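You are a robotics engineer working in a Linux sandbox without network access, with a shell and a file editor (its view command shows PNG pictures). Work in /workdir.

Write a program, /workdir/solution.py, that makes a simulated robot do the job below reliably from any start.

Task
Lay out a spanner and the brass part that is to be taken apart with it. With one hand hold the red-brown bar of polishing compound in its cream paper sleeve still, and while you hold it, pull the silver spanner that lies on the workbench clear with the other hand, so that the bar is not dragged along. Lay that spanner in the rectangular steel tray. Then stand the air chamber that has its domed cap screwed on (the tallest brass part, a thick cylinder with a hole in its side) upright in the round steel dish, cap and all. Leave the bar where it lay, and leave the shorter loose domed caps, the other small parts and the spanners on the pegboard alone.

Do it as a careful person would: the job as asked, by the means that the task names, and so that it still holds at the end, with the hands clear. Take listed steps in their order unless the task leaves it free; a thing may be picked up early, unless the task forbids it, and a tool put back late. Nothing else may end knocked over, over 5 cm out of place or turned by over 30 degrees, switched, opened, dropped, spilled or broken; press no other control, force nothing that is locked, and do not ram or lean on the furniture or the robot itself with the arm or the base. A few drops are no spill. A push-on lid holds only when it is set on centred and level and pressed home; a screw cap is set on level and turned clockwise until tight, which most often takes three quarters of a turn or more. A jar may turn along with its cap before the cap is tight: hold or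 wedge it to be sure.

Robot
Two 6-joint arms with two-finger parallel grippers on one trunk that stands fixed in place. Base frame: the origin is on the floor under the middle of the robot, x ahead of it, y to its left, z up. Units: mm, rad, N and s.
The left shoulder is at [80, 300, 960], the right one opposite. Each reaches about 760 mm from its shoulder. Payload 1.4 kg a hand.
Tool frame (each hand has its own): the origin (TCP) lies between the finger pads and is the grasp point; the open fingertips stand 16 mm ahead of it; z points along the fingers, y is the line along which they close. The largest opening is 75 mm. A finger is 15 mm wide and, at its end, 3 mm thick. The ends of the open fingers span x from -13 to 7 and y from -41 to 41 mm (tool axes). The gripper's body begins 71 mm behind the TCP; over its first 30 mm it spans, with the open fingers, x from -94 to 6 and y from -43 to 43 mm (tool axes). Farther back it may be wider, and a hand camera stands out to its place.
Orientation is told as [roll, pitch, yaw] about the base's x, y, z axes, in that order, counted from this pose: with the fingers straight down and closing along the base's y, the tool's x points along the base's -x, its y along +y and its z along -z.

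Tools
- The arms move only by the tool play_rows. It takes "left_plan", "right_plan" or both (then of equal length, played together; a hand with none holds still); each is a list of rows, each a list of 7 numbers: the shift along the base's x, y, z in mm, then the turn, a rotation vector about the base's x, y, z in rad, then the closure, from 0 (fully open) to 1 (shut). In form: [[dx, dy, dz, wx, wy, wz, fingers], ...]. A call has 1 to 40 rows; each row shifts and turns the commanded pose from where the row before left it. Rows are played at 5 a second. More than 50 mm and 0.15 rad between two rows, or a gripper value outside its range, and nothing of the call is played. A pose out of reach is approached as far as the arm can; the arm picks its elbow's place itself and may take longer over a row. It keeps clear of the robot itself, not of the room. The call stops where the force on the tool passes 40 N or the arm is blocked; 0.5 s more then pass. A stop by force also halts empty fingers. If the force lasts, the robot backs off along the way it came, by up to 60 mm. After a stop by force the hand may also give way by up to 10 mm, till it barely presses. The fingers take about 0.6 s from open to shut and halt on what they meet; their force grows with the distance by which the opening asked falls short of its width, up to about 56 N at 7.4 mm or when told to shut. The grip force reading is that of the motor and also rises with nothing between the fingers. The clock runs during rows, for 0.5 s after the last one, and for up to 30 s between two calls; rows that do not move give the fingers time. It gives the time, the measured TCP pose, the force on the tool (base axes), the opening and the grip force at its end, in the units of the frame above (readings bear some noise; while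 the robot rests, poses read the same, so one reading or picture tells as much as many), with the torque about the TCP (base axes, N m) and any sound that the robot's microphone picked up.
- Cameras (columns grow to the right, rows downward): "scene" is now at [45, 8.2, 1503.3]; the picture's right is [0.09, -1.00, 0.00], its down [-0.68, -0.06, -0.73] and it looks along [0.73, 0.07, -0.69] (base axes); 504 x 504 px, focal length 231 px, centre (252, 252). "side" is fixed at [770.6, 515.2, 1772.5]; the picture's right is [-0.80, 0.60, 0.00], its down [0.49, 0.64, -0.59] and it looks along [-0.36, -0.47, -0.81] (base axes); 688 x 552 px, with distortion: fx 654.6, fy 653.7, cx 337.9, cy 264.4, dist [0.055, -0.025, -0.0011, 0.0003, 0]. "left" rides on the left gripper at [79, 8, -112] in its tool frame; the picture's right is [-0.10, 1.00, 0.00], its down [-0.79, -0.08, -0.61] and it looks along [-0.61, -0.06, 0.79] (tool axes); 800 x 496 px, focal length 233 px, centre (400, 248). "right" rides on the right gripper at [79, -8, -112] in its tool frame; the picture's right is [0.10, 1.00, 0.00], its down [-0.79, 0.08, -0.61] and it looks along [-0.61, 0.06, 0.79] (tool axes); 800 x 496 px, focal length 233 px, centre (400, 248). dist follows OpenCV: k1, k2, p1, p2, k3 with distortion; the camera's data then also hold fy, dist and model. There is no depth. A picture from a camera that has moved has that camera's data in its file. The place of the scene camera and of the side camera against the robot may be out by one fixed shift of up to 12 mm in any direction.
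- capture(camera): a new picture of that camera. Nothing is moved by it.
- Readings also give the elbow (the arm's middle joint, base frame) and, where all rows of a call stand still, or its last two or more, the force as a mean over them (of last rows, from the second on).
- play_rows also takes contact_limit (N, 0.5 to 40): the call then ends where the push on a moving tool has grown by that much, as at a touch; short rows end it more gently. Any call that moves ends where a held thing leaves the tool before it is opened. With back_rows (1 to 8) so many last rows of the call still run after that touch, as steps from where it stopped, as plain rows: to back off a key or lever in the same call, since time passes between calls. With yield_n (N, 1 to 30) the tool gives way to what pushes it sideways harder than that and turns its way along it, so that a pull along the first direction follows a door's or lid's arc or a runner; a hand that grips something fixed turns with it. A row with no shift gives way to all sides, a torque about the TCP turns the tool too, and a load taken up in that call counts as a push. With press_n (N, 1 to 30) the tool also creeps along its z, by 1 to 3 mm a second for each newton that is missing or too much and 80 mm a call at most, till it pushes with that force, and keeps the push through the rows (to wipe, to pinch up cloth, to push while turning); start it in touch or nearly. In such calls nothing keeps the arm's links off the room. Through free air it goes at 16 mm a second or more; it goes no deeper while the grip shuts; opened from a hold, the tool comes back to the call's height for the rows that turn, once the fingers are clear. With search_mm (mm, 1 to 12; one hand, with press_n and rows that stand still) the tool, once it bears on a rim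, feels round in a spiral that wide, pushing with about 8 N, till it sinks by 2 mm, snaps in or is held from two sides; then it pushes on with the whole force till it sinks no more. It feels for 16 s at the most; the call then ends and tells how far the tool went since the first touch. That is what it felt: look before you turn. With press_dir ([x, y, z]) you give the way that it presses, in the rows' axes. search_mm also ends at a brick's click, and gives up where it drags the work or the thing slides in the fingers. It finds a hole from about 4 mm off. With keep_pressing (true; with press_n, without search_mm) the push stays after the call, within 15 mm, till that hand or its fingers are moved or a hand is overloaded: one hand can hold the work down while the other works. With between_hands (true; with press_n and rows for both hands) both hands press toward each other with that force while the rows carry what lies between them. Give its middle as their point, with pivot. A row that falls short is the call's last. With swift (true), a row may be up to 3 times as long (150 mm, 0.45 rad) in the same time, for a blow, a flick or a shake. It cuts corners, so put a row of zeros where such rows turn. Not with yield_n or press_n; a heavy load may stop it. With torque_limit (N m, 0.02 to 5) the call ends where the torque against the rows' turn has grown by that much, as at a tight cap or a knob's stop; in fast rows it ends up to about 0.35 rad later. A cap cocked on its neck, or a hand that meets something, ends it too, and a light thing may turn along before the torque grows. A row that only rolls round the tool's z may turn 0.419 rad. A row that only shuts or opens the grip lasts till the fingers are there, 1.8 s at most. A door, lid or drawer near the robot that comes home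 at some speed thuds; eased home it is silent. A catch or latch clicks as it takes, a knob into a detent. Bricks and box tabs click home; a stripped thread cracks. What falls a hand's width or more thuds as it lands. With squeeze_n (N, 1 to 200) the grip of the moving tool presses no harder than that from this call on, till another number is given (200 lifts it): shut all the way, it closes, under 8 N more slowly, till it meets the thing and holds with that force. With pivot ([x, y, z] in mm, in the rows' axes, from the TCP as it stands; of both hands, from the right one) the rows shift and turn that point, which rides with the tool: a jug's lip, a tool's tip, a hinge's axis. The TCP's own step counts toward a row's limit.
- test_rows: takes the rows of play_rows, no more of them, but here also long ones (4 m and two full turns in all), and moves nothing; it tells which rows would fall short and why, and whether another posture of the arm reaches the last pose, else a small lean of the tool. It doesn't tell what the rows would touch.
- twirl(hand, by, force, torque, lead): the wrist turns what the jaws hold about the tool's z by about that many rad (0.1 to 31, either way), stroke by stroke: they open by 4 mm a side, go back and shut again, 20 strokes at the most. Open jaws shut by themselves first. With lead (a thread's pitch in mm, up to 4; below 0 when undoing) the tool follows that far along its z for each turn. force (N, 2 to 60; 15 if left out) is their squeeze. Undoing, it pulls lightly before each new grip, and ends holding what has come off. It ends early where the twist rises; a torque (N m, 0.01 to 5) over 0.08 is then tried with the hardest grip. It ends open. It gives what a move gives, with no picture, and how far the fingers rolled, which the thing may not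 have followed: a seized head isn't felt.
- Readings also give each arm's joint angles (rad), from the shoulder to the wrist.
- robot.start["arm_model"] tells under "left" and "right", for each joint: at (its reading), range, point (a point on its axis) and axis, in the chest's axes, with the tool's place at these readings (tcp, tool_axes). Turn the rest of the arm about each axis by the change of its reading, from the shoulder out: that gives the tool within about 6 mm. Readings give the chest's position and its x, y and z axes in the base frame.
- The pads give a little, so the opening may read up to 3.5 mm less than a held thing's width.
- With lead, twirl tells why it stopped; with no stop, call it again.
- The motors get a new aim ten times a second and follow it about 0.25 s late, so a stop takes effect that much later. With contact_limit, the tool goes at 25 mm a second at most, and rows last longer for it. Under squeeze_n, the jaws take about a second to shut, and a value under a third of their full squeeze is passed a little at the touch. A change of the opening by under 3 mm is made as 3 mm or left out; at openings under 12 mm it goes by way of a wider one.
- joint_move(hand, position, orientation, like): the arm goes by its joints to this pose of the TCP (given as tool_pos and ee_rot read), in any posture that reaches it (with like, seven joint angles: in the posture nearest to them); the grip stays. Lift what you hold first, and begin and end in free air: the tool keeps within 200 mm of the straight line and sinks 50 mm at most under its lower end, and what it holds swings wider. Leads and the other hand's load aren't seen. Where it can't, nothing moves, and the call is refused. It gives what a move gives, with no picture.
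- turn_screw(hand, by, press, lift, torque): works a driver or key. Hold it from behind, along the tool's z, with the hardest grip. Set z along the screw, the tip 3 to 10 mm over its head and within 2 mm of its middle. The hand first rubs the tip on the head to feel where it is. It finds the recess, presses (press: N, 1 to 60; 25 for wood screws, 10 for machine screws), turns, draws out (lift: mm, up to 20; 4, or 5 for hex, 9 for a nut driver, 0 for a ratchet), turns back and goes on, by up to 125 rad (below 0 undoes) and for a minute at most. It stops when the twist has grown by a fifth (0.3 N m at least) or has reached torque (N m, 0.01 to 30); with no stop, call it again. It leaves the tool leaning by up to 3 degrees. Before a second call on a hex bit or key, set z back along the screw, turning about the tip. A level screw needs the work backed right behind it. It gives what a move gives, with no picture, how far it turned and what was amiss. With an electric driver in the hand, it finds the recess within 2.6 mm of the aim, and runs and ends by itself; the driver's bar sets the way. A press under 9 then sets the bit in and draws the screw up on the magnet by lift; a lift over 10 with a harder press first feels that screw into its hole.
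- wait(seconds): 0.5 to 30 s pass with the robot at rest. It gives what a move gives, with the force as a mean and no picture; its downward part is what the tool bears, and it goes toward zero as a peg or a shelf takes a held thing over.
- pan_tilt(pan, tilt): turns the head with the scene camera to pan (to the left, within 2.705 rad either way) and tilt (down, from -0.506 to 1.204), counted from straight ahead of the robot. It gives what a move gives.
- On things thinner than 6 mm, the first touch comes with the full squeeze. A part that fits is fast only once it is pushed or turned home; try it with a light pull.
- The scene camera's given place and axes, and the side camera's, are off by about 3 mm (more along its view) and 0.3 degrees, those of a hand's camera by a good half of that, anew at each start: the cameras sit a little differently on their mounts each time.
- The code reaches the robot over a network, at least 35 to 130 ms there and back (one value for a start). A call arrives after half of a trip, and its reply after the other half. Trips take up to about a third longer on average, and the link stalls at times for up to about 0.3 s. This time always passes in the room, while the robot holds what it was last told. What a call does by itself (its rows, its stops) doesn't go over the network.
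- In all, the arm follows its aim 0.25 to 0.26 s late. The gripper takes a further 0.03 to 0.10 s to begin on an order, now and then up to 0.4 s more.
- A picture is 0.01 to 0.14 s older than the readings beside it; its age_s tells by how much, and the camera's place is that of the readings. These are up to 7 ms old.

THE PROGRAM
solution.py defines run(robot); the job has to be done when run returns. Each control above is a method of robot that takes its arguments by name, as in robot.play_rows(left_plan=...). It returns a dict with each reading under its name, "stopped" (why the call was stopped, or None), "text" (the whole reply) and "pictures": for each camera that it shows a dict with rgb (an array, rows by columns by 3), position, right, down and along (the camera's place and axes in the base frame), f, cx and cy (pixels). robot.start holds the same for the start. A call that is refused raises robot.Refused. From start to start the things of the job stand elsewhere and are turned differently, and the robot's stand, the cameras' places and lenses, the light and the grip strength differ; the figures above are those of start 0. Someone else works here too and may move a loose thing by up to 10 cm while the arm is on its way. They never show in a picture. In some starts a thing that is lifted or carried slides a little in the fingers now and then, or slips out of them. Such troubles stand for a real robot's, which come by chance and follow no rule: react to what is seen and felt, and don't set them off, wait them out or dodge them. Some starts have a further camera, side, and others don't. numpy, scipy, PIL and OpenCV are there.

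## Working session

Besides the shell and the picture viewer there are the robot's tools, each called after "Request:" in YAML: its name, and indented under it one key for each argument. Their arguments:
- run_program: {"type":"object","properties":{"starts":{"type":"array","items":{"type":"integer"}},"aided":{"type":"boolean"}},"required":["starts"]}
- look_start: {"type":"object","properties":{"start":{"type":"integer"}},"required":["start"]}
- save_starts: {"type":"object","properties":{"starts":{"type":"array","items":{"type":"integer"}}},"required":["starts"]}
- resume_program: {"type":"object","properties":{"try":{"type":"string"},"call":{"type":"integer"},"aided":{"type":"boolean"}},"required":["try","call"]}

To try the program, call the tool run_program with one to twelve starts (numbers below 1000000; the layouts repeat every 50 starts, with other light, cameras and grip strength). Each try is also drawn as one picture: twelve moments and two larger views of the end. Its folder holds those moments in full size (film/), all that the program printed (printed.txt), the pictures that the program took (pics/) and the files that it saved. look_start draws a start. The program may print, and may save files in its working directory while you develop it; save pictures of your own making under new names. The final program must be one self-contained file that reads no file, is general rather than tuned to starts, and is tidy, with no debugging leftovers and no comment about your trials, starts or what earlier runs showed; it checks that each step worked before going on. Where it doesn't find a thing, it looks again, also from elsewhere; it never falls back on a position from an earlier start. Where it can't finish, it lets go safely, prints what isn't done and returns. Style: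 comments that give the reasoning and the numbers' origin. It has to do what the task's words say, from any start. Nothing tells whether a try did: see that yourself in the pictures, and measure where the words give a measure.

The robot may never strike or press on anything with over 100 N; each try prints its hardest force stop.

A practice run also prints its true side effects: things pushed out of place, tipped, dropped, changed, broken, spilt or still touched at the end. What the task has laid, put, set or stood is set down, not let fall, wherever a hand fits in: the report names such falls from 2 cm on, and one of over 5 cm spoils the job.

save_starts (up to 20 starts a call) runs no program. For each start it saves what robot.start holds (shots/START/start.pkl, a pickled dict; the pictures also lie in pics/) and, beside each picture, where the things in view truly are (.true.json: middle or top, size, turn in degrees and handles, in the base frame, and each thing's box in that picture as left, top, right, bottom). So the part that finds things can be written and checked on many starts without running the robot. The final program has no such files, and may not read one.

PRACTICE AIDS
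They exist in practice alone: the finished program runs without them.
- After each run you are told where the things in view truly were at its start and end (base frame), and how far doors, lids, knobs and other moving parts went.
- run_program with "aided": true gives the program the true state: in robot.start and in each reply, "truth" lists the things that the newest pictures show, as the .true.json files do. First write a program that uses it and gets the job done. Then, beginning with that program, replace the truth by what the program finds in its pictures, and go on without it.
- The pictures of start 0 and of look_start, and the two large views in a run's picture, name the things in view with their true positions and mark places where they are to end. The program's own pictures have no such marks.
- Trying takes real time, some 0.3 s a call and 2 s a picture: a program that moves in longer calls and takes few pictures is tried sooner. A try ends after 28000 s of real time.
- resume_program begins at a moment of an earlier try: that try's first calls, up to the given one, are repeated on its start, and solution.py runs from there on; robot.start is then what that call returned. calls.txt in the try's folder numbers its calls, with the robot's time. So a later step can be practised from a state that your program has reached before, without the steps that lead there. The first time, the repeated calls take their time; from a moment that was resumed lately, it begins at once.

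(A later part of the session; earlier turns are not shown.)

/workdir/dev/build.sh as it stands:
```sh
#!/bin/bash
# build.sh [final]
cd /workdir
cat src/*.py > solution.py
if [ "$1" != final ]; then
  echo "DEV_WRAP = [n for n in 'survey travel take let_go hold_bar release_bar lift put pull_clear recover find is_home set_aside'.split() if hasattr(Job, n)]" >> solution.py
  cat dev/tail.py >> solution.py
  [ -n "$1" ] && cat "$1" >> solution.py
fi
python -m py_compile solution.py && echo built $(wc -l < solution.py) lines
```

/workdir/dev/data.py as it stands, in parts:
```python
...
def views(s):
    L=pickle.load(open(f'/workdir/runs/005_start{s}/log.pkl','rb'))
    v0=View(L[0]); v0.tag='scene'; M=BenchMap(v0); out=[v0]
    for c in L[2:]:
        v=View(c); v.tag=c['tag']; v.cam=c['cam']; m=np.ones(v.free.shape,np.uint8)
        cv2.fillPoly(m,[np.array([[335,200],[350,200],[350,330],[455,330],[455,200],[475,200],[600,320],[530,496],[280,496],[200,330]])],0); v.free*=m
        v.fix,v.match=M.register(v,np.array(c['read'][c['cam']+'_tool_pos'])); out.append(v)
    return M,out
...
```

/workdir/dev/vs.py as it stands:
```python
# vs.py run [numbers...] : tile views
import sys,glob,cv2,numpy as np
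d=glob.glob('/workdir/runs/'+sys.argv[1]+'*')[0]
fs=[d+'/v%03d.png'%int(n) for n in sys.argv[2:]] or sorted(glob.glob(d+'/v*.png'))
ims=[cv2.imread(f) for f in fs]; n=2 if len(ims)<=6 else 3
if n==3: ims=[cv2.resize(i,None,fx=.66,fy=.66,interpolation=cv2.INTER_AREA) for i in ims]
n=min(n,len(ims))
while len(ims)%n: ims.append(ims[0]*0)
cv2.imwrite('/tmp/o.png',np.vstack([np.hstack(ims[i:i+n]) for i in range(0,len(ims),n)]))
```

```bash
cd /workdir
sed -n '/take right spanner/,/release_bar/p' runs/008_start13/log.txt | cut -c1-180; sed -n '/take right spanner/,$p' runs/008_start10/log.txt | cut -c1-150 | head -24
```

```text
  46s take right spanner 1438
   #23 r n6 d[0. 0. 0.] {'squeeze_n': 200}-> [ 428.3 -301.1 1099.5] F[-0.2  0.7  0.2] op48.1 g0  
  48s travel right [ 593.4 -110.4  948.4]
   #24 r n10 d[ 165.1  199.5 -144.7] -> [ 594.  -104.6  959.1] F[-12.1  -4.7  -3.6] op48.1 g0  
  view #25 right match 0.68 shift [  6.1 -13.6 -12.3] spin [-1.4  3.6  0.5]
  look spanner [619.2 -95.1 880. ] 28.1 edge 0.32 col 0.89 true [611. -91. 884.] 28
   #26 r n2 d[-4.6  7.8 -0.1] -> [590.8 -94.9 949.3] F[ 4.1  1.  -0.1] op48.1 g0  
   #27 r n3 d[  6.2   4.8 -17.7] -> [598.2 -89.9 945.9] F[1.5 0.5 2.4] op48.1 g0  
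   #28 r n3 d[ -1.2  -0.2 -14.3] -> [596.5 -90.2 928. ] F[-3.4 -2.   0.3] op48.1 g0  
  descended to +20.8 (until 24), off line 1.7
  view #29 right match 0.57 shift [  4.5 -12.3 -12.7] spin [-1.6  3.5 -0.1]
  look spanner [618.6 -93.9 880. ] 27.2 edge 0.30 col 0.77 true [611. -91. 884.] 28
   #30 r n3 d[ 5.7  2.4 -8.8] -> [600.7 -87.6 917.9] F[1.4 0.3 0.8] op48.1 g0  
   #31 r n2 d[ 3.2  0.7 -4.2] -> [606.5 -85.6 918. ] F[-1.5 -0.9  0.9] op48.1 g0  
   #32 r n2 d[-2.  -1.  -6.1] -> [605.3 -86.2 912.1] F[-4.8 -1.5  0.3] op48.1 g0  
   #33 r n2 d[ 0.7  0.4 -5. ] -> [605.7 -86.5 909.1] F[1.4 0.6 1.9] op48.1 g0  
   #34 r n2 d[ 1.2  1.2 -4.7] -> [606.4 -86.4 906.6] F[ 0.9 -0.4  3.5] op48.1 g0  
  descended to -3.0 (until -12), off line 0.7
   #35 r n6 d[0. 0. 0.] {'squeeze_n': 40}-> [607.  -85.9 906.7] F[-1.5 -0.3  2.6] op12.6 g33  
  71s pull_clear right
   #36 r n12 d[-84.9 -84.9  45. ] -> [ 520.3 -169.4  933.9] F[ 4.9  2.3 -1.1] op12.6 g33  
   #37 r n3 d[ 0.  -0.  17.8] -> [ 516.  -170.5  943. ] F[ 0.   0.3 -4.1] op12.6 g32  
   #38 r n2 d[4.3 1.1 8.7] -> [ 521.8 -168.9  956.1] F[ 4.7  1.9 -1.2] op12.6 g32  
  view #39 right match 0.45 shift [  3.2  -5.7 -13.1] spin [-1.5  3.3 -0.4] load [ 536.6 -163.7  925.9] tilt[-1.1  0.3] score 0.39 seat [-1.2  4.4 22.9] true [ 523. -169.  933.] y2
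  81s put right
  81s travel right [ 594.  -265.4  950.8]
   #40 r n9 d[ 68.9 -90.8   7.9] -> [ 589.3 -256.5  973.2] F[-7.5 -1.3 -3.4] op12.6 g32  
  view #41 right match 0.83 shift [  0.8  -5.9 -10.6] spin [-1.4  3.8  0.8] load [ 606.7 -266.4  946.1] tilt[ 1.7 -0.8] score 0.46 seat [-2.   4.  23.4] true [ 593. -257.  950.] y-
  look tray [ 611.2 -269.1  880. ] 122.4 edge 0.74 col 0.97 true [ 607. -264.  891.] 123
   #42 r n2 d[ 3.9 -2.1  0. ] -> [ 593.3 -260.6  973.7] F[-5.7 -0.9 -2.7] op12.6 g32  
   #43 r n4 d[  0.9   1.5 -20. ] -> [ 595.4 -258.9  958. ] F[-0.2 -0.2  0.9] op12.6 g31  
   #44 r n3 d[ -1.2  -0.2 -16.4] -> [ 594.8 -258.6  940.3] F[1.4 1.  1.1] op12.6 g32  
  descended to +28.7 (until 30), off line 0.8
  view #45 right match 0.81 shift [  0.5  -6.1 -10. ] spin [-1.4  3.7  0.8] load [ 616.8 -270.8  913.6] tilt[3.4 0.2] score 0.55 seat [-6.6  4.7 26.6] true [ 598. -259.  917.] y-27
  look tray [ 611.2 -269.3  880. ] 122.4 edge 0.73 col 0.82 true [ 607. -264.  891.] 123
   #46 r n2 d[-3.8  0.8  0. ] -> [ 589.  -259.6  936.7] F[-7.5 -0.4 -2.6] op12.6 g32  
   #47 r n2 d[0.8 1.6 0. ] -> [ 591.3 -258.6  938.2] F[-2.  -0.9 -1.8] op12.6 g32  
   #48 r n2 d[-1.   0.8  0. ] -> [ 590.2 -257.8  937.2] F[-6.3 -0.8 -1.6] op12.6 g32  
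   #49 r n3 d[ -0.2   0.1 -12.6] -> [ 592.  -257.   930.2] F[0.1 0.2 1. ] op12.6 g32  
   #50 r n2 d[-2.  -0.7 -9.1] -> [ 592.3 -257.   920.1] F[4.2 1.4 2.2] op12.6 g32  
   #51 r n2 d[-2.3 -0.7 -5. ] -> [ 593.1 -257.1  919.9] F[4.8 1.6 2.8] op12.6 g32  
   #52 r n2 d[-3.1 -0.6 -5. ] -> [ 592.9 -256.8  919.6] F[4.6 1.  3.7] op12.6 g32  
   #53 r n2 d[-2.9 -0.9 -5. ] -> [ 592.9 -257.5  919.2] F[-0.6 -0.7  1.8] op12.6 g32  
   #54 r n2 d[-2.9 -0.2 -5. ] -> [ 592.9 -257.5  918.9] F[0.5 0.1 3.3] op12.6 g32  
  descended to +6.9 (until -15), off line 2.9
  view #55 right match 0.77 shift [ 0.7 -5.8 -8.7] spin [-1.3  3.5  0.6] load [ 623.7 -273.5  893.4] tilt[3.5 0.7] score 0.44 seat [-15.3   4.8  32.1] true [ 595. -257.  897.] y-27
  look tray [ 611.3 -268.8  880. ] 122.4 edge 0.68 col 0.82 true [ 607. -264.  891.] 123
 112s let_go right spanner
   #56 r n6 d[0. 0. 0.] {'squeeze_n': 200}-> [ 593.5 -257.5  920.4] F[-0.2 -0.4 -0.5] op48.5 g0  {'right hand out of reach, approached as far as the arm can': "row 1 (row 1: the ar
   #57 r n6 d[-15.6   7.4  52.2] -> [ 562.3 -253.9  939.1] F[ 0.4 -0.2 -2.4] op48.5 g0  
   #58 r n5 d[15.6  3.8 33.5] -> [ 578.  -249.9  986.4] F[-5.  -0.9 -1.7] op48.5 g0  
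  view #59 right match 0.85 shift [ 0.8 -8.4 -9.7] spin [-1.4  3.7  0.5]
 121s travel right [ 430. -300. 1100.]
   #60 r n7 d[-148.8  -41.7  123.3] -> [ 434.9 -289.2 1102.9] F[3.3 0.3 2.5] op48.5 g0  
 124s release_bar 
  50s take right spanner 2087
   #23 r n6 d[0. 0. 0.] {'squeeze_n': 200}-> [ 432.3 -304.3 1103.2] F[-4.   0.8 -2.8] op48.0 g0  
  52s travel right [577.4 -39.9 946.2]
   #24 r n11 d[ 152.5  257.1 -165. ] -> [585.5 -48.8 941.5] F[-7.9 -4.6 -1.5] op48.0 g0  
  view #25 right match 0.75 shift [-5.3 10.5  8. ] spin [ 3.4 -2.5 -2.7]
  look spanner [596.    1.8 880. ] -92.0 edge 0.44 col 0.89 true [599.  -7. 884.] -94
   #26 r n2 d[-2.1 -3.  -1.6] -> [582.5 -48.2 927.9] F[5.1 1.4 0.3] op48.0 g0  
   #27 r n4 d[  7.3   6.7 -17.6] -> [591.4 -44.  926.5] F[0.  0.1 2.1] op48.0 g0  
   #28 r n3 d[ -1.5   2.7 -16.6] -> [591.  -41.7 907.5] F[-4.2 -0.6  0.6] op48.0 g0  
  descended to +21.7 (until 24), off line 1.3
  view #29 right match 0.66 shift [-5.  10.3  7.6] spin [ 3.3 -2.7 -2.9]
  look spanner [598.7   1.9 880. ] -94.1 edge 0.54 col 0.79 true [599.  -7. 884.] -94
   #30 r n2 d[0.6 1.4 0.7] -> [590.2 -41.5 905.4] F[-6.7 -3.4 -0.8] op48.0 g0  
   #31 r n2 d[1.6 1.8 1. ] -> [590.5 -39.1 905.7] F[-6.  -2.2 -1.2] op48.0 g0  
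   #32 r n3 d[ 3.9  3.4 -8.5] -> [593.7 -35.4 900.1] F[-5.9 -2.8  0. ] op48.0 g0  
   #33 r n2 d[ 1.5  0.9 -6.1] -> [594.9 -34.6 892. ] F[-12.5  -5.3  -1.6] op48.0 g0  
   #34 r n2 d[ 1.7  2.4 -4.2] -> [598.2 -31.8 889.9] F[-4.4 -1.8  1.2] op48.0 g0  
   #35 r n2 d[-0.8  0.9 -5.3] -> [598.7 -30.1 885.5] F[-5.6 -3.2  1.1] op48.0 g0  
   #36 r n2 d[-0.3  0.8 -5.2] -> [599.2 -29.6 885.6] F[3.1 0.7 1. ] op48.0 g0  
   #37 r n2 d[-0.8  0.3 -5.5] -> [599.6 -29.4 885.1] F[ 0.7 -1.   3.6] op48.0 g0  
  descended to -4.7 (until -12), off line 2.7
   #38 r n6 d[0. 0. 0.] {'squeeze_n': 40}-> [605.3 -25.3 889.9] F[-6.1 -2.8  1.7] op0.0 g39  
Traceback (most recent call last):
  File "solution.py", line 1298, in run
```

```bash
cd /workdir && for s in 3 6 20 25; do echo == $s; sed -n '/take right spanner/,/release_bar/p' runs/008_start$s/log.txt | grep -E "look|load|descended" | sed 's/match.*load/load/' | cut -c1-160; done
```

```text
== 3
  look spanner [476.7 -34.6 880. ] -163.0 edge 0.52 col 0.73 true [465. -43. 884.] -163
  descended to +24.9 (until 24), off line 0.8
  look spanner [473.4 -33.9 880. ] -163.8 edge 0.50 col 0.17 true [465. -43. 884.] -163
  descended to -0.3 (until -12), off line 0.6
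  view #38 right load [ 471.7 -160.   919.8] tilt[0.8 0.2] score 0.51 seat [ 1.3  1.9 17.6] true [ 463. -167.  924.] y-164 t1
  view #40 right load [ 433.5 -304.6  944.9] tilt[ 0.1 -1.3] score 0.52 seat [ 0.5  1.1 17.8] true [ 428. -313.  946.] y-137 t1
  look tray [ 431.  -304.8  880. ] 75.0 edge 0.74 col 1.00 true [ 425. -311.  891.] -105
  descended to +29.9 (until 30), off line 0.9
  view #43 right load [ 430.8 -306.8  912.1] tilt[-0.9  0.1] score 0.46 seat [ 1.   1.3 17.7] true [ 425. -314.  915.] y-136 t1
  look tray [ 430.3 -305.9  880. ] 76.2 edge 0.72 col 1.00 true [ 425. -311.  891.] -105
  descended to -0.1 (until -15), off line 1.1
  view #51 right load [ 435.1 -304.2  879.9] tilt[-3.   1.6] score 0.47 seat [ 0.9  1.1 17.8] true [ 426. -312.  888.] y-135 t1
  look tray [ 432.4 -306.4  880. ] 74.8 edge 0.58 col 1.00 true [ 425. -311.  891.] -105
== 6
  look spanner [ 601.9 -186.7  880. ] 170.5 edge 0.47 col 0.79 true [ 600. -175.  884.] 172
  descended to +25.2 (until 24), off line 0.3
  look spanner [ 600.7 -186.   880. ] 170.1 edge 0.46 col 0.58 true [ 600. -175.  884.] 172
  descended to -0.8 (until -12), off line 0.6
  view #36 right load [ 509.1 -270.9  920.7] tilt[-0.1  0.6] score 0.56 seat [ 3.  -1.5 18.5] true [ 511. -259.  925.] y171 t1
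  view #38 right load [ 445.4 -337.7  936.5] tilt[1.4 0.6] score 0.58 seat [ 4.  -2.5 17.9] true [ 450. -322.  940.] y115 t2
  look tray [ 443.2 -348.6  880. ] 87.0 edge 0.82 col 1.00 true [ 449. -336.  891.] -93
  descended to +28.1 (until 30), off line 0.6
  view #45 right load [ 442.4 -350.2  912.3] tilt[-0.   0.4] score 0.50 seat [ 2.2 -2.3 19. ] true [ 447. -333.  916.] y118 t1
  look tray [ 442.3 -348.4  880. ] 87.0 edge 0.79 col 1.00 true [ 449. -336.  891.] -93
  descended to -0.2 (until -15), off line 2.0
  view #54 right load [ 442.8 -349.   883.7] tilt[-1.8 -0.1] score 0.51 seat [ 3.6 -2.1 18.1] true [ 449. -334.  888.] y118 t1
  look tray [ 440.4 -345.4  880. ] 87.4 edge 0.73 col 0.93 true [ 448. -334.  891.] -92
== 20
  look spanner [ 549.1 -149.8  880. ] 53.3 edge 0.51 col 0.97 true [ 547. -141.  884.] 53
  descended to +25.2 (until 24), off line 0.1
  look spanner [ 549.8 -149.8  880. ] 53.3 edge 0.49 col 0.89 true [ 547. -141.  884.] 53
  descended to -0.5 (until -12), off line 0.4
  view #38 right load [ 575.2 -224.   923.3] tilt[-2.8  0.7] score 0.37 seat [ 3.8  0.2 18. ] true [ 573. -213.  926.] y54 t2
  view #40 right load [ 464.9 -379.   928.4] tilt[2.7 1. ] score 0.53 seat [ 1.  -1.1 20. ] true [ 461. -363.  932.] y-46 t1
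  look tray [ 461.4 -381.6  880. ] 101.4 edge 0.76 col 1.00 true [ 461. -370.  891.] -78
  descended to +28.7 (until 30), off line 0.4
  view #44 right load [ 459.9 -381.7  912.3] tilt[-1.7  0.1] score 0.45 seat [ 2.4 -1.4 19.2] true [ 458. -366.  917.] y-47 t2
  look tray [ 462.6 -381.6  880. ] 101.9 edge 0.75 col 0.83 true [ 461. -370.  891.] -78
  descended to -1.1 (until -15), off line 2.8
  view #53 right load [ 464.1 -383.   883. ] tilt[-0.9  0.1] score 0.35 seat [ 3.2 -1.7 18.7] true [ 463. -367.  888.] y-46 t1
  look tray [ 463.7 -380.4  880. ] 104.1 edge 0.73 col 0.80 true [ 464. -370.  891.] -76
== 25
  look spanner [537.  -33.9 880. ] -29.7 edge 0.47 col 0.71 true [532. -32. 884.] -29
  descended to +22.0 (until 24), off line 0.9
  look spanner [538.9 -35.7 880. ] -29.5 edge 0.49 col 0.67 true [532. -32. 884.] -29
  descended to -2.0 (until -12), off line 4.0
  view #38 right load [ 568.1 -149.3  926.4] tilt[-4.7 -2.5] score 0.28 seat [ 8.8 -2.3 14.5] true [ 573. -146.  925.] y-14 t4
  view #40 right load [ 544.1 -227.9  953. ] tilt[1.2 1.1] score 0.27 seat [ 5.9  0.6 17.3] true [ 544. -225.  953.] y39 t2
  look tray [ 539.3 -231.9  880. ] 4.9 edge 0.77 col 0.78 true [ 537. -231.  891.] -175
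  descended to +31.2 (until 30), off line 0.6
  view #45 right load [ 544.7 -230.9  915.1] tilt[4.4 0. ] score 0.28 seat [ 1.6  0.8 21.2] true [ 539. -231.  915.] y36 t2
  look tray [ 538.4 -233.1  880. ] 4.4 edge 0.70 col 1.00 true [ 537. -231.  891.] -175
  descended to +2.9 (until -15), off line 4.2
  view #53 right load [ 538.4 -239.8  887. ] tilt[-1.8 -0.7] score 0.35 seat [ 8.  -2.6 16.6] true [ 538. -232.  888.] y36 t1
  look tray [ 537.9 -233.3  880. ] 4.8 edge 0.67 col 0.89 true [ 537. -231.  891.] -175
```

```bash
cd /workdir && ls -la . src dev runs && wc -l src/*.py && cat src/a_head.py src/b_view.py
```

```text
.:
total 104
drwxr-xr-x  9 agent agent  4096 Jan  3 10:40 .
drwxr-xr-x 22 root  root   4096 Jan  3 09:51 ..
drwxr-xr-x  2 agent agent  4096 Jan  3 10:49 __pycache__
drwxr-xr-x  3 agent agent  4096 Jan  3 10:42 dev
drwxr-xr-x  2 agent agent  4096 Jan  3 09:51 pics
drwxr-xr-x 20 agent agent  4096 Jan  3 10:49 runs
drwxr-xr-x 32 agent agent  4096 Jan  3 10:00 shots
-rw-r--r--  1 agent agent 63627 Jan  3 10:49 solution.py
drwxr-xr-x  2 agent agent  4096 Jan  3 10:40 src
drwxr-xr-x  3 agent agent  4096 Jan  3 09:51 start0

dev:
total 80
drwxr-xr-x 3 agent agent 4096 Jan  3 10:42 .
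drwxr-xr-x 9 agent agent 4096 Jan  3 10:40 ..
drwxr-xr-x 2 agent agent 4096 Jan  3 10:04 __pycache__
-rwxr-xr-x 1 agent agent  425 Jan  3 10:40 build.sh
-rw-r--r-- 1 agent agent 4341 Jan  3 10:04 core.py
-rw-r--r-- 1 agent agent 2943 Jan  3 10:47 data.py
-rw-r--r-- 1 agent agent  980 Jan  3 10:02 kin.py
-rw-r--r-- 1 agent agent  274 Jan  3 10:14 load.py
-rw-r--r-- 1 agent agent  398 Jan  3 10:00 mont.py
-rw-r--r-- 1 agent agent 3745 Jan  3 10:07 reg.py
-rw-r--r-- 1 agent agent  951 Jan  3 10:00 summ.py
-rw-r--r-- 1 agent agent  855 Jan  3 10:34 t_clut.py
-rw-r--r-- 1 agent agent  837 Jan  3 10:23 t_det.py
-rw-r--r-- 1 agent agent  797 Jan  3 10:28 t_fix.py
-rw-r--r-- 1 agent agent 1262 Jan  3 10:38 t_plan.py
-rw-r--r-- 1 agent agent 4677 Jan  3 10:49 tail.py
-rw-r--r-- 1 agent agent 1066 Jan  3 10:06 viz.py
-rw-r--r-- 1 agent agent  498 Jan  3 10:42 vs.py

runs:
total 80
drwxr-xr-x 20 agent agent 4096 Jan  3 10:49 .
drwxr-xr-x  9 agent agent 4096 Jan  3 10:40 ..
drwxr-xr-x  4 agent agent 4096 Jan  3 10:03 003_start0
drwxr-xr-x  4 agent agent 4096 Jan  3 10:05 004_start0
drwxr-xr-x  4 agent agent 4096 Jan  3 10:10 005_start1
drwxr-xr-x  4 agent agent 4096 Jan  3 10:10 005_start13
drwxr-xr-x  4 agent agent 4096 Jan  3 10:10 005_start17
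drwxr-xr-x  4 agent agent 4096 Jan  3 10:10 005_start2
drwxr-xr-x  4 agent agent 4096 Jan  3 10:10 005_start21
drwxr-xr-x  4 agent agent 4096 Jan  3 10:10 005_start4
drwxr-xr-x  4 agent agent 4096 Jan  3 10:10 005_start5
drwxr-xr-x  4 agent agent 4096 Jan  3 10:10 005_start8
drwxr-xr-x  4 agent agent 4096 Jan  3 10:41 006_start1
drwxr-xr-x  4 agent agent 4096 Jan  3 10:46 007_start1
drwxr-xr-x  4 agent agent 4096 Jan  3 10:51 008_start10
drwxr-xr-x  4 agent agent 4096 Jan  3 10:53 008_start13
drwxr-xr-x  4 agent agent 4096 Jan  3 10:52 008_start20
drwxr-xr-x  4 agent agent 4096 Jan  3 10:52 008_start25
drwxr-xr-x  4 agent agent 4096 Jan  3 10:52 008_start3
drwxr-xr-x  4 agent agent 4096 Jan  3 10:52 008_start6

src:
total 76
drwxr-xr-x 2 agent agent  4096 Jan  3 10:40 .
drwxr-xr-x 9 agent agent  4096 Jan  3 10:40 ..
-rw-r--r-- 1 agent agent  2713 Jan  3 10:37 a_head.py
-rw-r--r-- 1 agent agent 11328 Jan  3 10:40 b_view.py
-rw-r--r-- 1 agent agent 12359 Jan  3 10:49 c_shapes.py
-rw-r--r-- 1 agent agent 10222 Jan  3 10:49 d_arm.py
-rw-r--r-- 1 agent agent 14225 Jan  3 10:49 e_plan.py
-rw-r--r-- 1 agent agent  7952 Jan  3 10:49 f_job.py
   93 src/a_head.py
  220 src/b_view.py
  251 src/c_shapes.py
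  199 src/d_arm.py
  271 src/e_plan.py
  194 src/f_job.py
 1228 total
"""Lay the spanner in the tray while the bar is held, then stand the air chamber in the dish.

Units are mm, rad and N. Places are told in the bench map: the base frame as the head camera
sees it. The hands' readings are several degrees off, so each hand picture is matched to the
mottling of the bench top in that map, which tells where the hand truly is.
"""
from collections import namedtuple

import cv2
import numpy as np
from scipy.interpolate import interp1d
from scipy.spatial import cKDTree
from scipy.spatial.distance import cdist
from scipy.spatial.transform import Rotation

BENCH = 880.0                       # height of the bench top; the fingers confirm it by touch
EX, EY, UP = np.eye(3)
HANDS = {"left": 1, "right": -1}    # the side of the base's y that each shoulder is on


class Setback(Exception):
    """A step did not work out, and is worth another try."""


class GiveUp(Exception):
    """The job cannot be taken further."""


# ---------------------------------------------------------------- poses
# A pose is a 4 x 4 matrix. All helpers also take stacks of them.

def unit(v):
    return v / np.maximum(np.linalg.norm(v, axis=-1, keepdims=True), 1e-9)


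def dot(a, b):
    return (a * b).sum(-1)


def pose(shift=(0, 0, 0), axes=np.eye(3)):
    shift = np.asarray(shift, float)
    out = np.zeros(np.broadcast_shapes(shift.shape[:-1], axes.shape[:-2]) + (4, 4))
    out[..., :3, :3], out[..., :3, 3], out[..., 3, 3] = axes, shift, 1
    return out


def turn(vector):
    vector = np.asarray(vector, float)
    matrices = Rotation.from_rotvec(vector.reshape(-1, 3)).as_matrix()
    return matrices.reshape(vector.shape[:-1] + (3, 3))


def about(axis, angle):
    return turn(np.multiply.outer(angle, axis))


def place(T):
    return T[..., :3, 3]


def axes(T):
    return T[..., :3, :3]


def apply(T, points):
    return points @ np.swapaxes(axes(T), -1, -2) + place(T)[..., None, :]


def moved(T, shift=(0, 0, 0), spin=(0, 0, 0)):
    """T shifted, and turned about its own origin, in the outer frame's axes."""
    return pose(place(T) + shift, turn(spin) @ axes(T))


def step_to(A, B):
    """The shift and the rotation vector that take A to B, as six numbers."""
    spin = Rotation.from_matrix(axes(B) @ np.swapaxes(axes(A), -1, -2)).as_rotvec()
    return np.concatenate([place(B) - place(A), spin], -1)


def apart(A, B):
    step = step_to(A, B)
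    return np.linalg.norm(step[..., :3], axis=-1), np.linalg.norm(step[..., 3:], axis=-1)


def between(A, B, shares):
    steps = np.multiply.outer(shares, step_to(A, B))
    return moved(A, steps[..., :3], steps[..., 3:])


def combinations(*values):
    return [v.ravel() for v in np.meshgrid(*values, indexing="ij")]


# ---------------------------------------------------------------- pictures

def blur(image, sigma):
    return cv2.GaussianBlur(image, (0, 0), sigma)


def sample(image, uv):
    """Image values at any array of (column, row); zero outside the image."""
    flat = np.asarray(uv, np.float32).reshape(-1, 2)
    # cv2.remap takes no more than 32767 rows or columns, hence the folding.
    folded = np.pad(flat, ((0, -len(flat) % 1024), (0, 0))).reshape(-1, 1024, 2)
    values = cv2.remap(image, folded, None, cv2.INTER_LINEAR).reshape((-1,) + image.shape[2:])
    return values[:len(flat)].reshape(uv.shape[:-1] + image.shape[2:])


def disc(radius):
    return cv2.getStructuringElement(cv2.MORPH_ELLIPSE, (2 * radius + 1,) * 2)


class View:
    """One picture with its camera's pose. Log colours make all cues free of the exposure."""

    def __init__(self, picture):
        self.log = np.log(picture["rgb"].astype(np.float32) + 8)
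        red, green, blue = np.moveaxis(blur(self.log, 0.6), 2, 0)
        self.colour = np.dstack([(red + green + blue) / 3, red - green, green - blue])
        self.ground = None          # the bare bench's colour in each cell of the bench map
        self.camera = pose(picture["position"], Rotation.from_matrix(np.column_stack(
            [picture["right"], picture["down"], picture["along"]])).as_matrix())
        self.focal = picture["f"]
        self.centre = np.array([picture["cx"], picture["cy"]]) - 0.5
        self.free = np.pad(np.ones(np.subtract(self.log.shape[:2], 4), np.float32), 2)
        self.fields = {}

    def project(self, points):
        local = (points - place(self.camera)) @ axes(self.camera)
        return local[..., :2] * self.focal / np.maximum(local[..., 2:], 1e-3) + self.centre

    def hide(self, points):
        """Leave out of all judging what the convex hull of these points covers."""
        ahead = points[(points - place(self.camera)) @ self.camera[:3, 2] > 10]
        if len(ahead):
            hull = cv2.convexHull(np.clip(self.project(ahead), -5000, 5000).astype(np.int32))
            cv2.polylines(cv2.fillConvexPoly(self.free, hull, 0), [hull], True, 0, 5)
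            self.fields = {}

    def edges(self, sigma):
        """Per pixel: the edge direction at twice its angle, and whether the pixel is of use.

        Doubling the angle drops the edge's sign, as steel may be lighter or darker than its
        ground. The strength levels off softly, so that glints don't outvote faint outlines.
        """
        sigma = round(2 * sigma) / 2
        if sigma not in self.fields:
            dy, dx = np.gradient(blur(self.log, 0.8), axis=(0, 1))
            xx, xy, yy = [(a * b).mean(2) for a, b in ((dx, dx), (dx, dy), (dy, dy))]
            tensor = np.dstack([xx - yy, 2 * xy, xx + yy]) * self.free[..., None]
            grain = max(np.median(xx + yy), 0.006 ** 2)
            if sigma:
                tensor = blur(tensor, sigma)
            power = tensor[..., 2:] + 1e-9
            strength = np.sqrt(power) / (np.sqrt(power) + 3 * np.sqrt(grain))
            self.fields[sigma] = np.dstack([tensor[..., :2] / power * strength, self.free])
        return self.fields[sigma]


class BenchMap:
    """The bench top as the head camera saw it, laid out flat."""

    CELL = 2.0                          # finer than the head camera's 3 mm a pixel
    CORNER = np.array([260.0, -760.0])  # the map covers all that the arms can reach

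    def __init__(self, view):
        x, y = np.meshgrid(np.arange(350) * self.CELL, np.arange(760) * self.CELL)
        self.cells = np.dstack([x + self.CORNER[0], y + self.CORNER[1], 0 * x + BENCH])
        self.mottling, self.smooth = self.flatten(view)
        self.bare = self.bare_in(view)
        self.learn_ground(view)

    @classmethod
    def cell_of(cls, points):
        return (points[..., :2] - cls.CORNER) / cls.CELL

    def bare_in(self, view):
        """The cells in which a view shows the bare bench."""
        smooth = self.flatten(view)[1] > 0
        # Most of what is smooth 450 to 700 mm ahead is bench; its hue tells the rest of it.
        hue = sample(blur(view.colour, 1), view.project(self.cells))[..., 1:]
        ahead = smooth & (abs(self.cells[..., 0] - 575) < 125)
        if not ahead.any():
            return ahead
        alike = smooth & (abs(hue - np.median(hue[ahead], 0)) < (0.09, 0.2)).all(2)
        # The floors of tray and dish are smooth too, but are islands of under 20000 mm2.
        _, labels, stats, _ = cv2.connectedComponentsWithStats(alike.astype(np.uint8))
        return alike & (stats[labels, cv2.CC_STAT_AREA] * self.CELL ** 2 > 25000)

    def clutter(self, views, known):
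        """Points 8 mm apart that fill whatever else may stand on the bench.

        A line of sight that ends on bare bench has passed through air, and nothing stands over
        air. The known things, given as points, count as air, and so does all before the bench.
        """
        bare = [np.float32(self.bare_in(view)) for view in views]
        behind_edge = np.maximum.accumulate(cv2.dilate(bare[0], np.ones((151, 1))), 1)
        in_sight = sample(views[0].free, views[0].project(self.cells))
        standing = cv2.erode(np.uint8(behind_edge * in_sight), disc(6))
        for points in known:
            hull = cv2.convexHull(self.cell_of(points).astype(np.int32))
            cv2.polylines(cv2.fillConvexPoly(standing, hull, 0), [hull], True, 0, 16)
        standing, found = standing[::4, ::4], []
        for height in range(0, 200, 8):
            level = self.cells[::4, ::4] + height * UP
            for view, mask in zip(views, bare):
                eye = place(view.camera)
                landing = eye + (level - eye) * (eye[2] - BENCH) / max(eye[2] - BENCH - height, 1)
                standing = standing * (sample(mask, self.cell_of(landing)) < 0.5)
            # Stains and shadows come out as slivers or up to 16 mm high, and are not counted.
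            standing = cv2.morphologyEx(standing, cv2.MORPH_OPEN, np.ones((3, 3)))
            if height > 16:
                found.append(level[standing > 0])
        return np.concatenate(found)

    def learn_ground(self, view):
        """Sheen and shade change the bench's colour from place to place and view to view."""
        uv = view.project(self.cells)
        weight = (self.bare * (sample(view.free, uv) > 0.99)).astype(np.float32)[..., None]
        colour = sample(view.colour, uv) * weight
        overall = colour.sum((0, 1)) / (weight.sum() + 1e-6)
        sigma = 35 / self.CELL
        view.ground = (blur(colour, sigma) + 0.01 * overall) / (blur(weight, sigma)[..., None] + 0.01)

    def flatten(self, view):
        """The mottling that a view shows in each cell, and the cells where it shows it."""
        uv = view.project(self.cells)
        offset = self.cells - place(view.camera)
        depth = offset @ view.camera[:3, 2]
        pixel_length = depth / view.focal * np.linalg.norm(offset, axis=2) / -offset[..., 2]
        grey = view.log.mean(2)
        # Near a hand camera a cell spans several pixels, which must be averaged first.
        grey = np.where(depth < 0.6 * self.CELL * view.focal,
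                        sample(blur(grey, 1.6), uv), sample(blur(grey, 0.6), uv))
        # Mottles are about 15 mm across and change by under 3 % a mm; things have steeper edges.
        seen = (sample(view.free, uv) > 0.99) & (pixel_length < 9)
        steep = np.hypot(*np.gradient(blur(grey, 1))) > 0.03 * self.CELL
        smooth = cv2.erode((seen & ~steep).astype(np.uint8), disc(2))
        smooth = cv2.morphologyEx(smooth, cv2.MORPH_OPEN, disc(3)).astype(np.float32)

        def mean(values, mm):
            return blur(values * smooth, mm / self.CELL) / (blur(smooth, mm / self.CELL) + 1e-4)

        # A band pass removes grain and lighting; damping by its local power tames shadows.
        band = mean(grey, 2.5) - mean(grey, 12)
        power = mean(band ** 2, 15)
        usual = np.median(power[smooth > 0]) if smooth.any() else 1.0
        return (2 * band * np.sqrt(usual) / (power + usual) * smooth).astype(np.float32), smooth

    def register(self, view, tcp, guess=None):
        """Put a hand's view where its mottling matches the map's.

        Returns the correction (shift, and turn about the TCP) and the correlation reached.
        Without a guess, all turns up to 9 degrees are tried.
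        """
        as_read = view.camera
        lever = place(as_read) - tcp

        def camera(fix):
            return pose(tcp + fix[:3] + turn(fix[3:]) @ lever, turn(fix[3:]) @ axes(as_read))

        def rays(fix, count):
            view.camera = camera(fix)
            values, smooth = self.flatten(view)
            chosen = np.flatnonzero(smooth)
            chosen = chosen[::len(chosen) // count + 1]
            offsets = self.cells.reshape(-1, 3)[chosen] - place(view.camera)
            return offsets @ turn(fix[3:]), values.ravel()[chosen]

        def landing(fix, directions):
            spin = turn(fix[3:])
            eye, down = tcp + fix[:3] + spin @ lever, directions @ spin.T
            return self.cell_of(eye + down * (BENCH - eye[2]) / np.minimum(down[:, 2:], -1e-3))

        def refine(fix, directions, values, layers):
            # Gauss-Newton, tied weakly to the start so that a narrow view cannot wander off.
            start, tie = fix, 10 / np.array([12, 12, 12, 0.05, 0.05, 0.05]) ** 2
            nudges = np.diag([0.1, 0.1, 0.1, 1e-4, 1e-4, 1e-4])
            for _ in range(12):
                cells = landing(fix, directions)
                found = sample(layers, cells)
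                mapped, slope, weight = found[:, 0], found[:, 1:3], found[:, 3]
                match = weight @ (values * mapped) / np.sqrt(
                    (weight @ values ** 2 + 20) * (weight @ mapped ** 2 + 20))
                miss = values - match * mapped
                jacobian = np.array([dot(landing(fix + n, directions) - cells, slope) / n.sum()
                                     for n in nudges])
                weighted = jacobian * weight / (1 + miss ** 2)
                fix = fix + np.linalg.solve(weighted @ jacobian.T * max(match, 0.3) + np.diag(tie),
                                            weighted @ miss - tie * (fix - start))
            return fix, match

        def layers_of(mottling):
            return np.dstack([mottling, *np.gradient(mottling)[::-1],
                              cv2.erode(self.smooth, disc(1))])

        coarse = layers_of(blur(self.mottling, 1.5))
        directions, values = rays(np.zeros(6) if guess is None else guess, 3000)
        if len(values) < 300:
            return guess, 0.0
        starts = [guess]
        if guess is None:
            spins = np.radians(np.transpose(combinations(*[np.arange(-9, 9.1, 1.5)] * 3)))
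            tries = np.pad(spins[np.linalg.norm(spins, axis=1) < np.radians(9.1)], ((0, 0), (3, 0)))
            fits = [values @ sample(coarse, landing(t, directions))[:, 0] for t in tries]
            starts = tries[np.argsort(fits)[-30:]]
        fix = max((refine(s, directions, values, coarse) for s in starts), key=lambda r: r[1])[0]
        fix, match = refine(fix, *rays(fix, 20000), layers_of(self.mottling))
        view.camera = camera(fix)
        self.learn_ground(view)
        return fix, match
```

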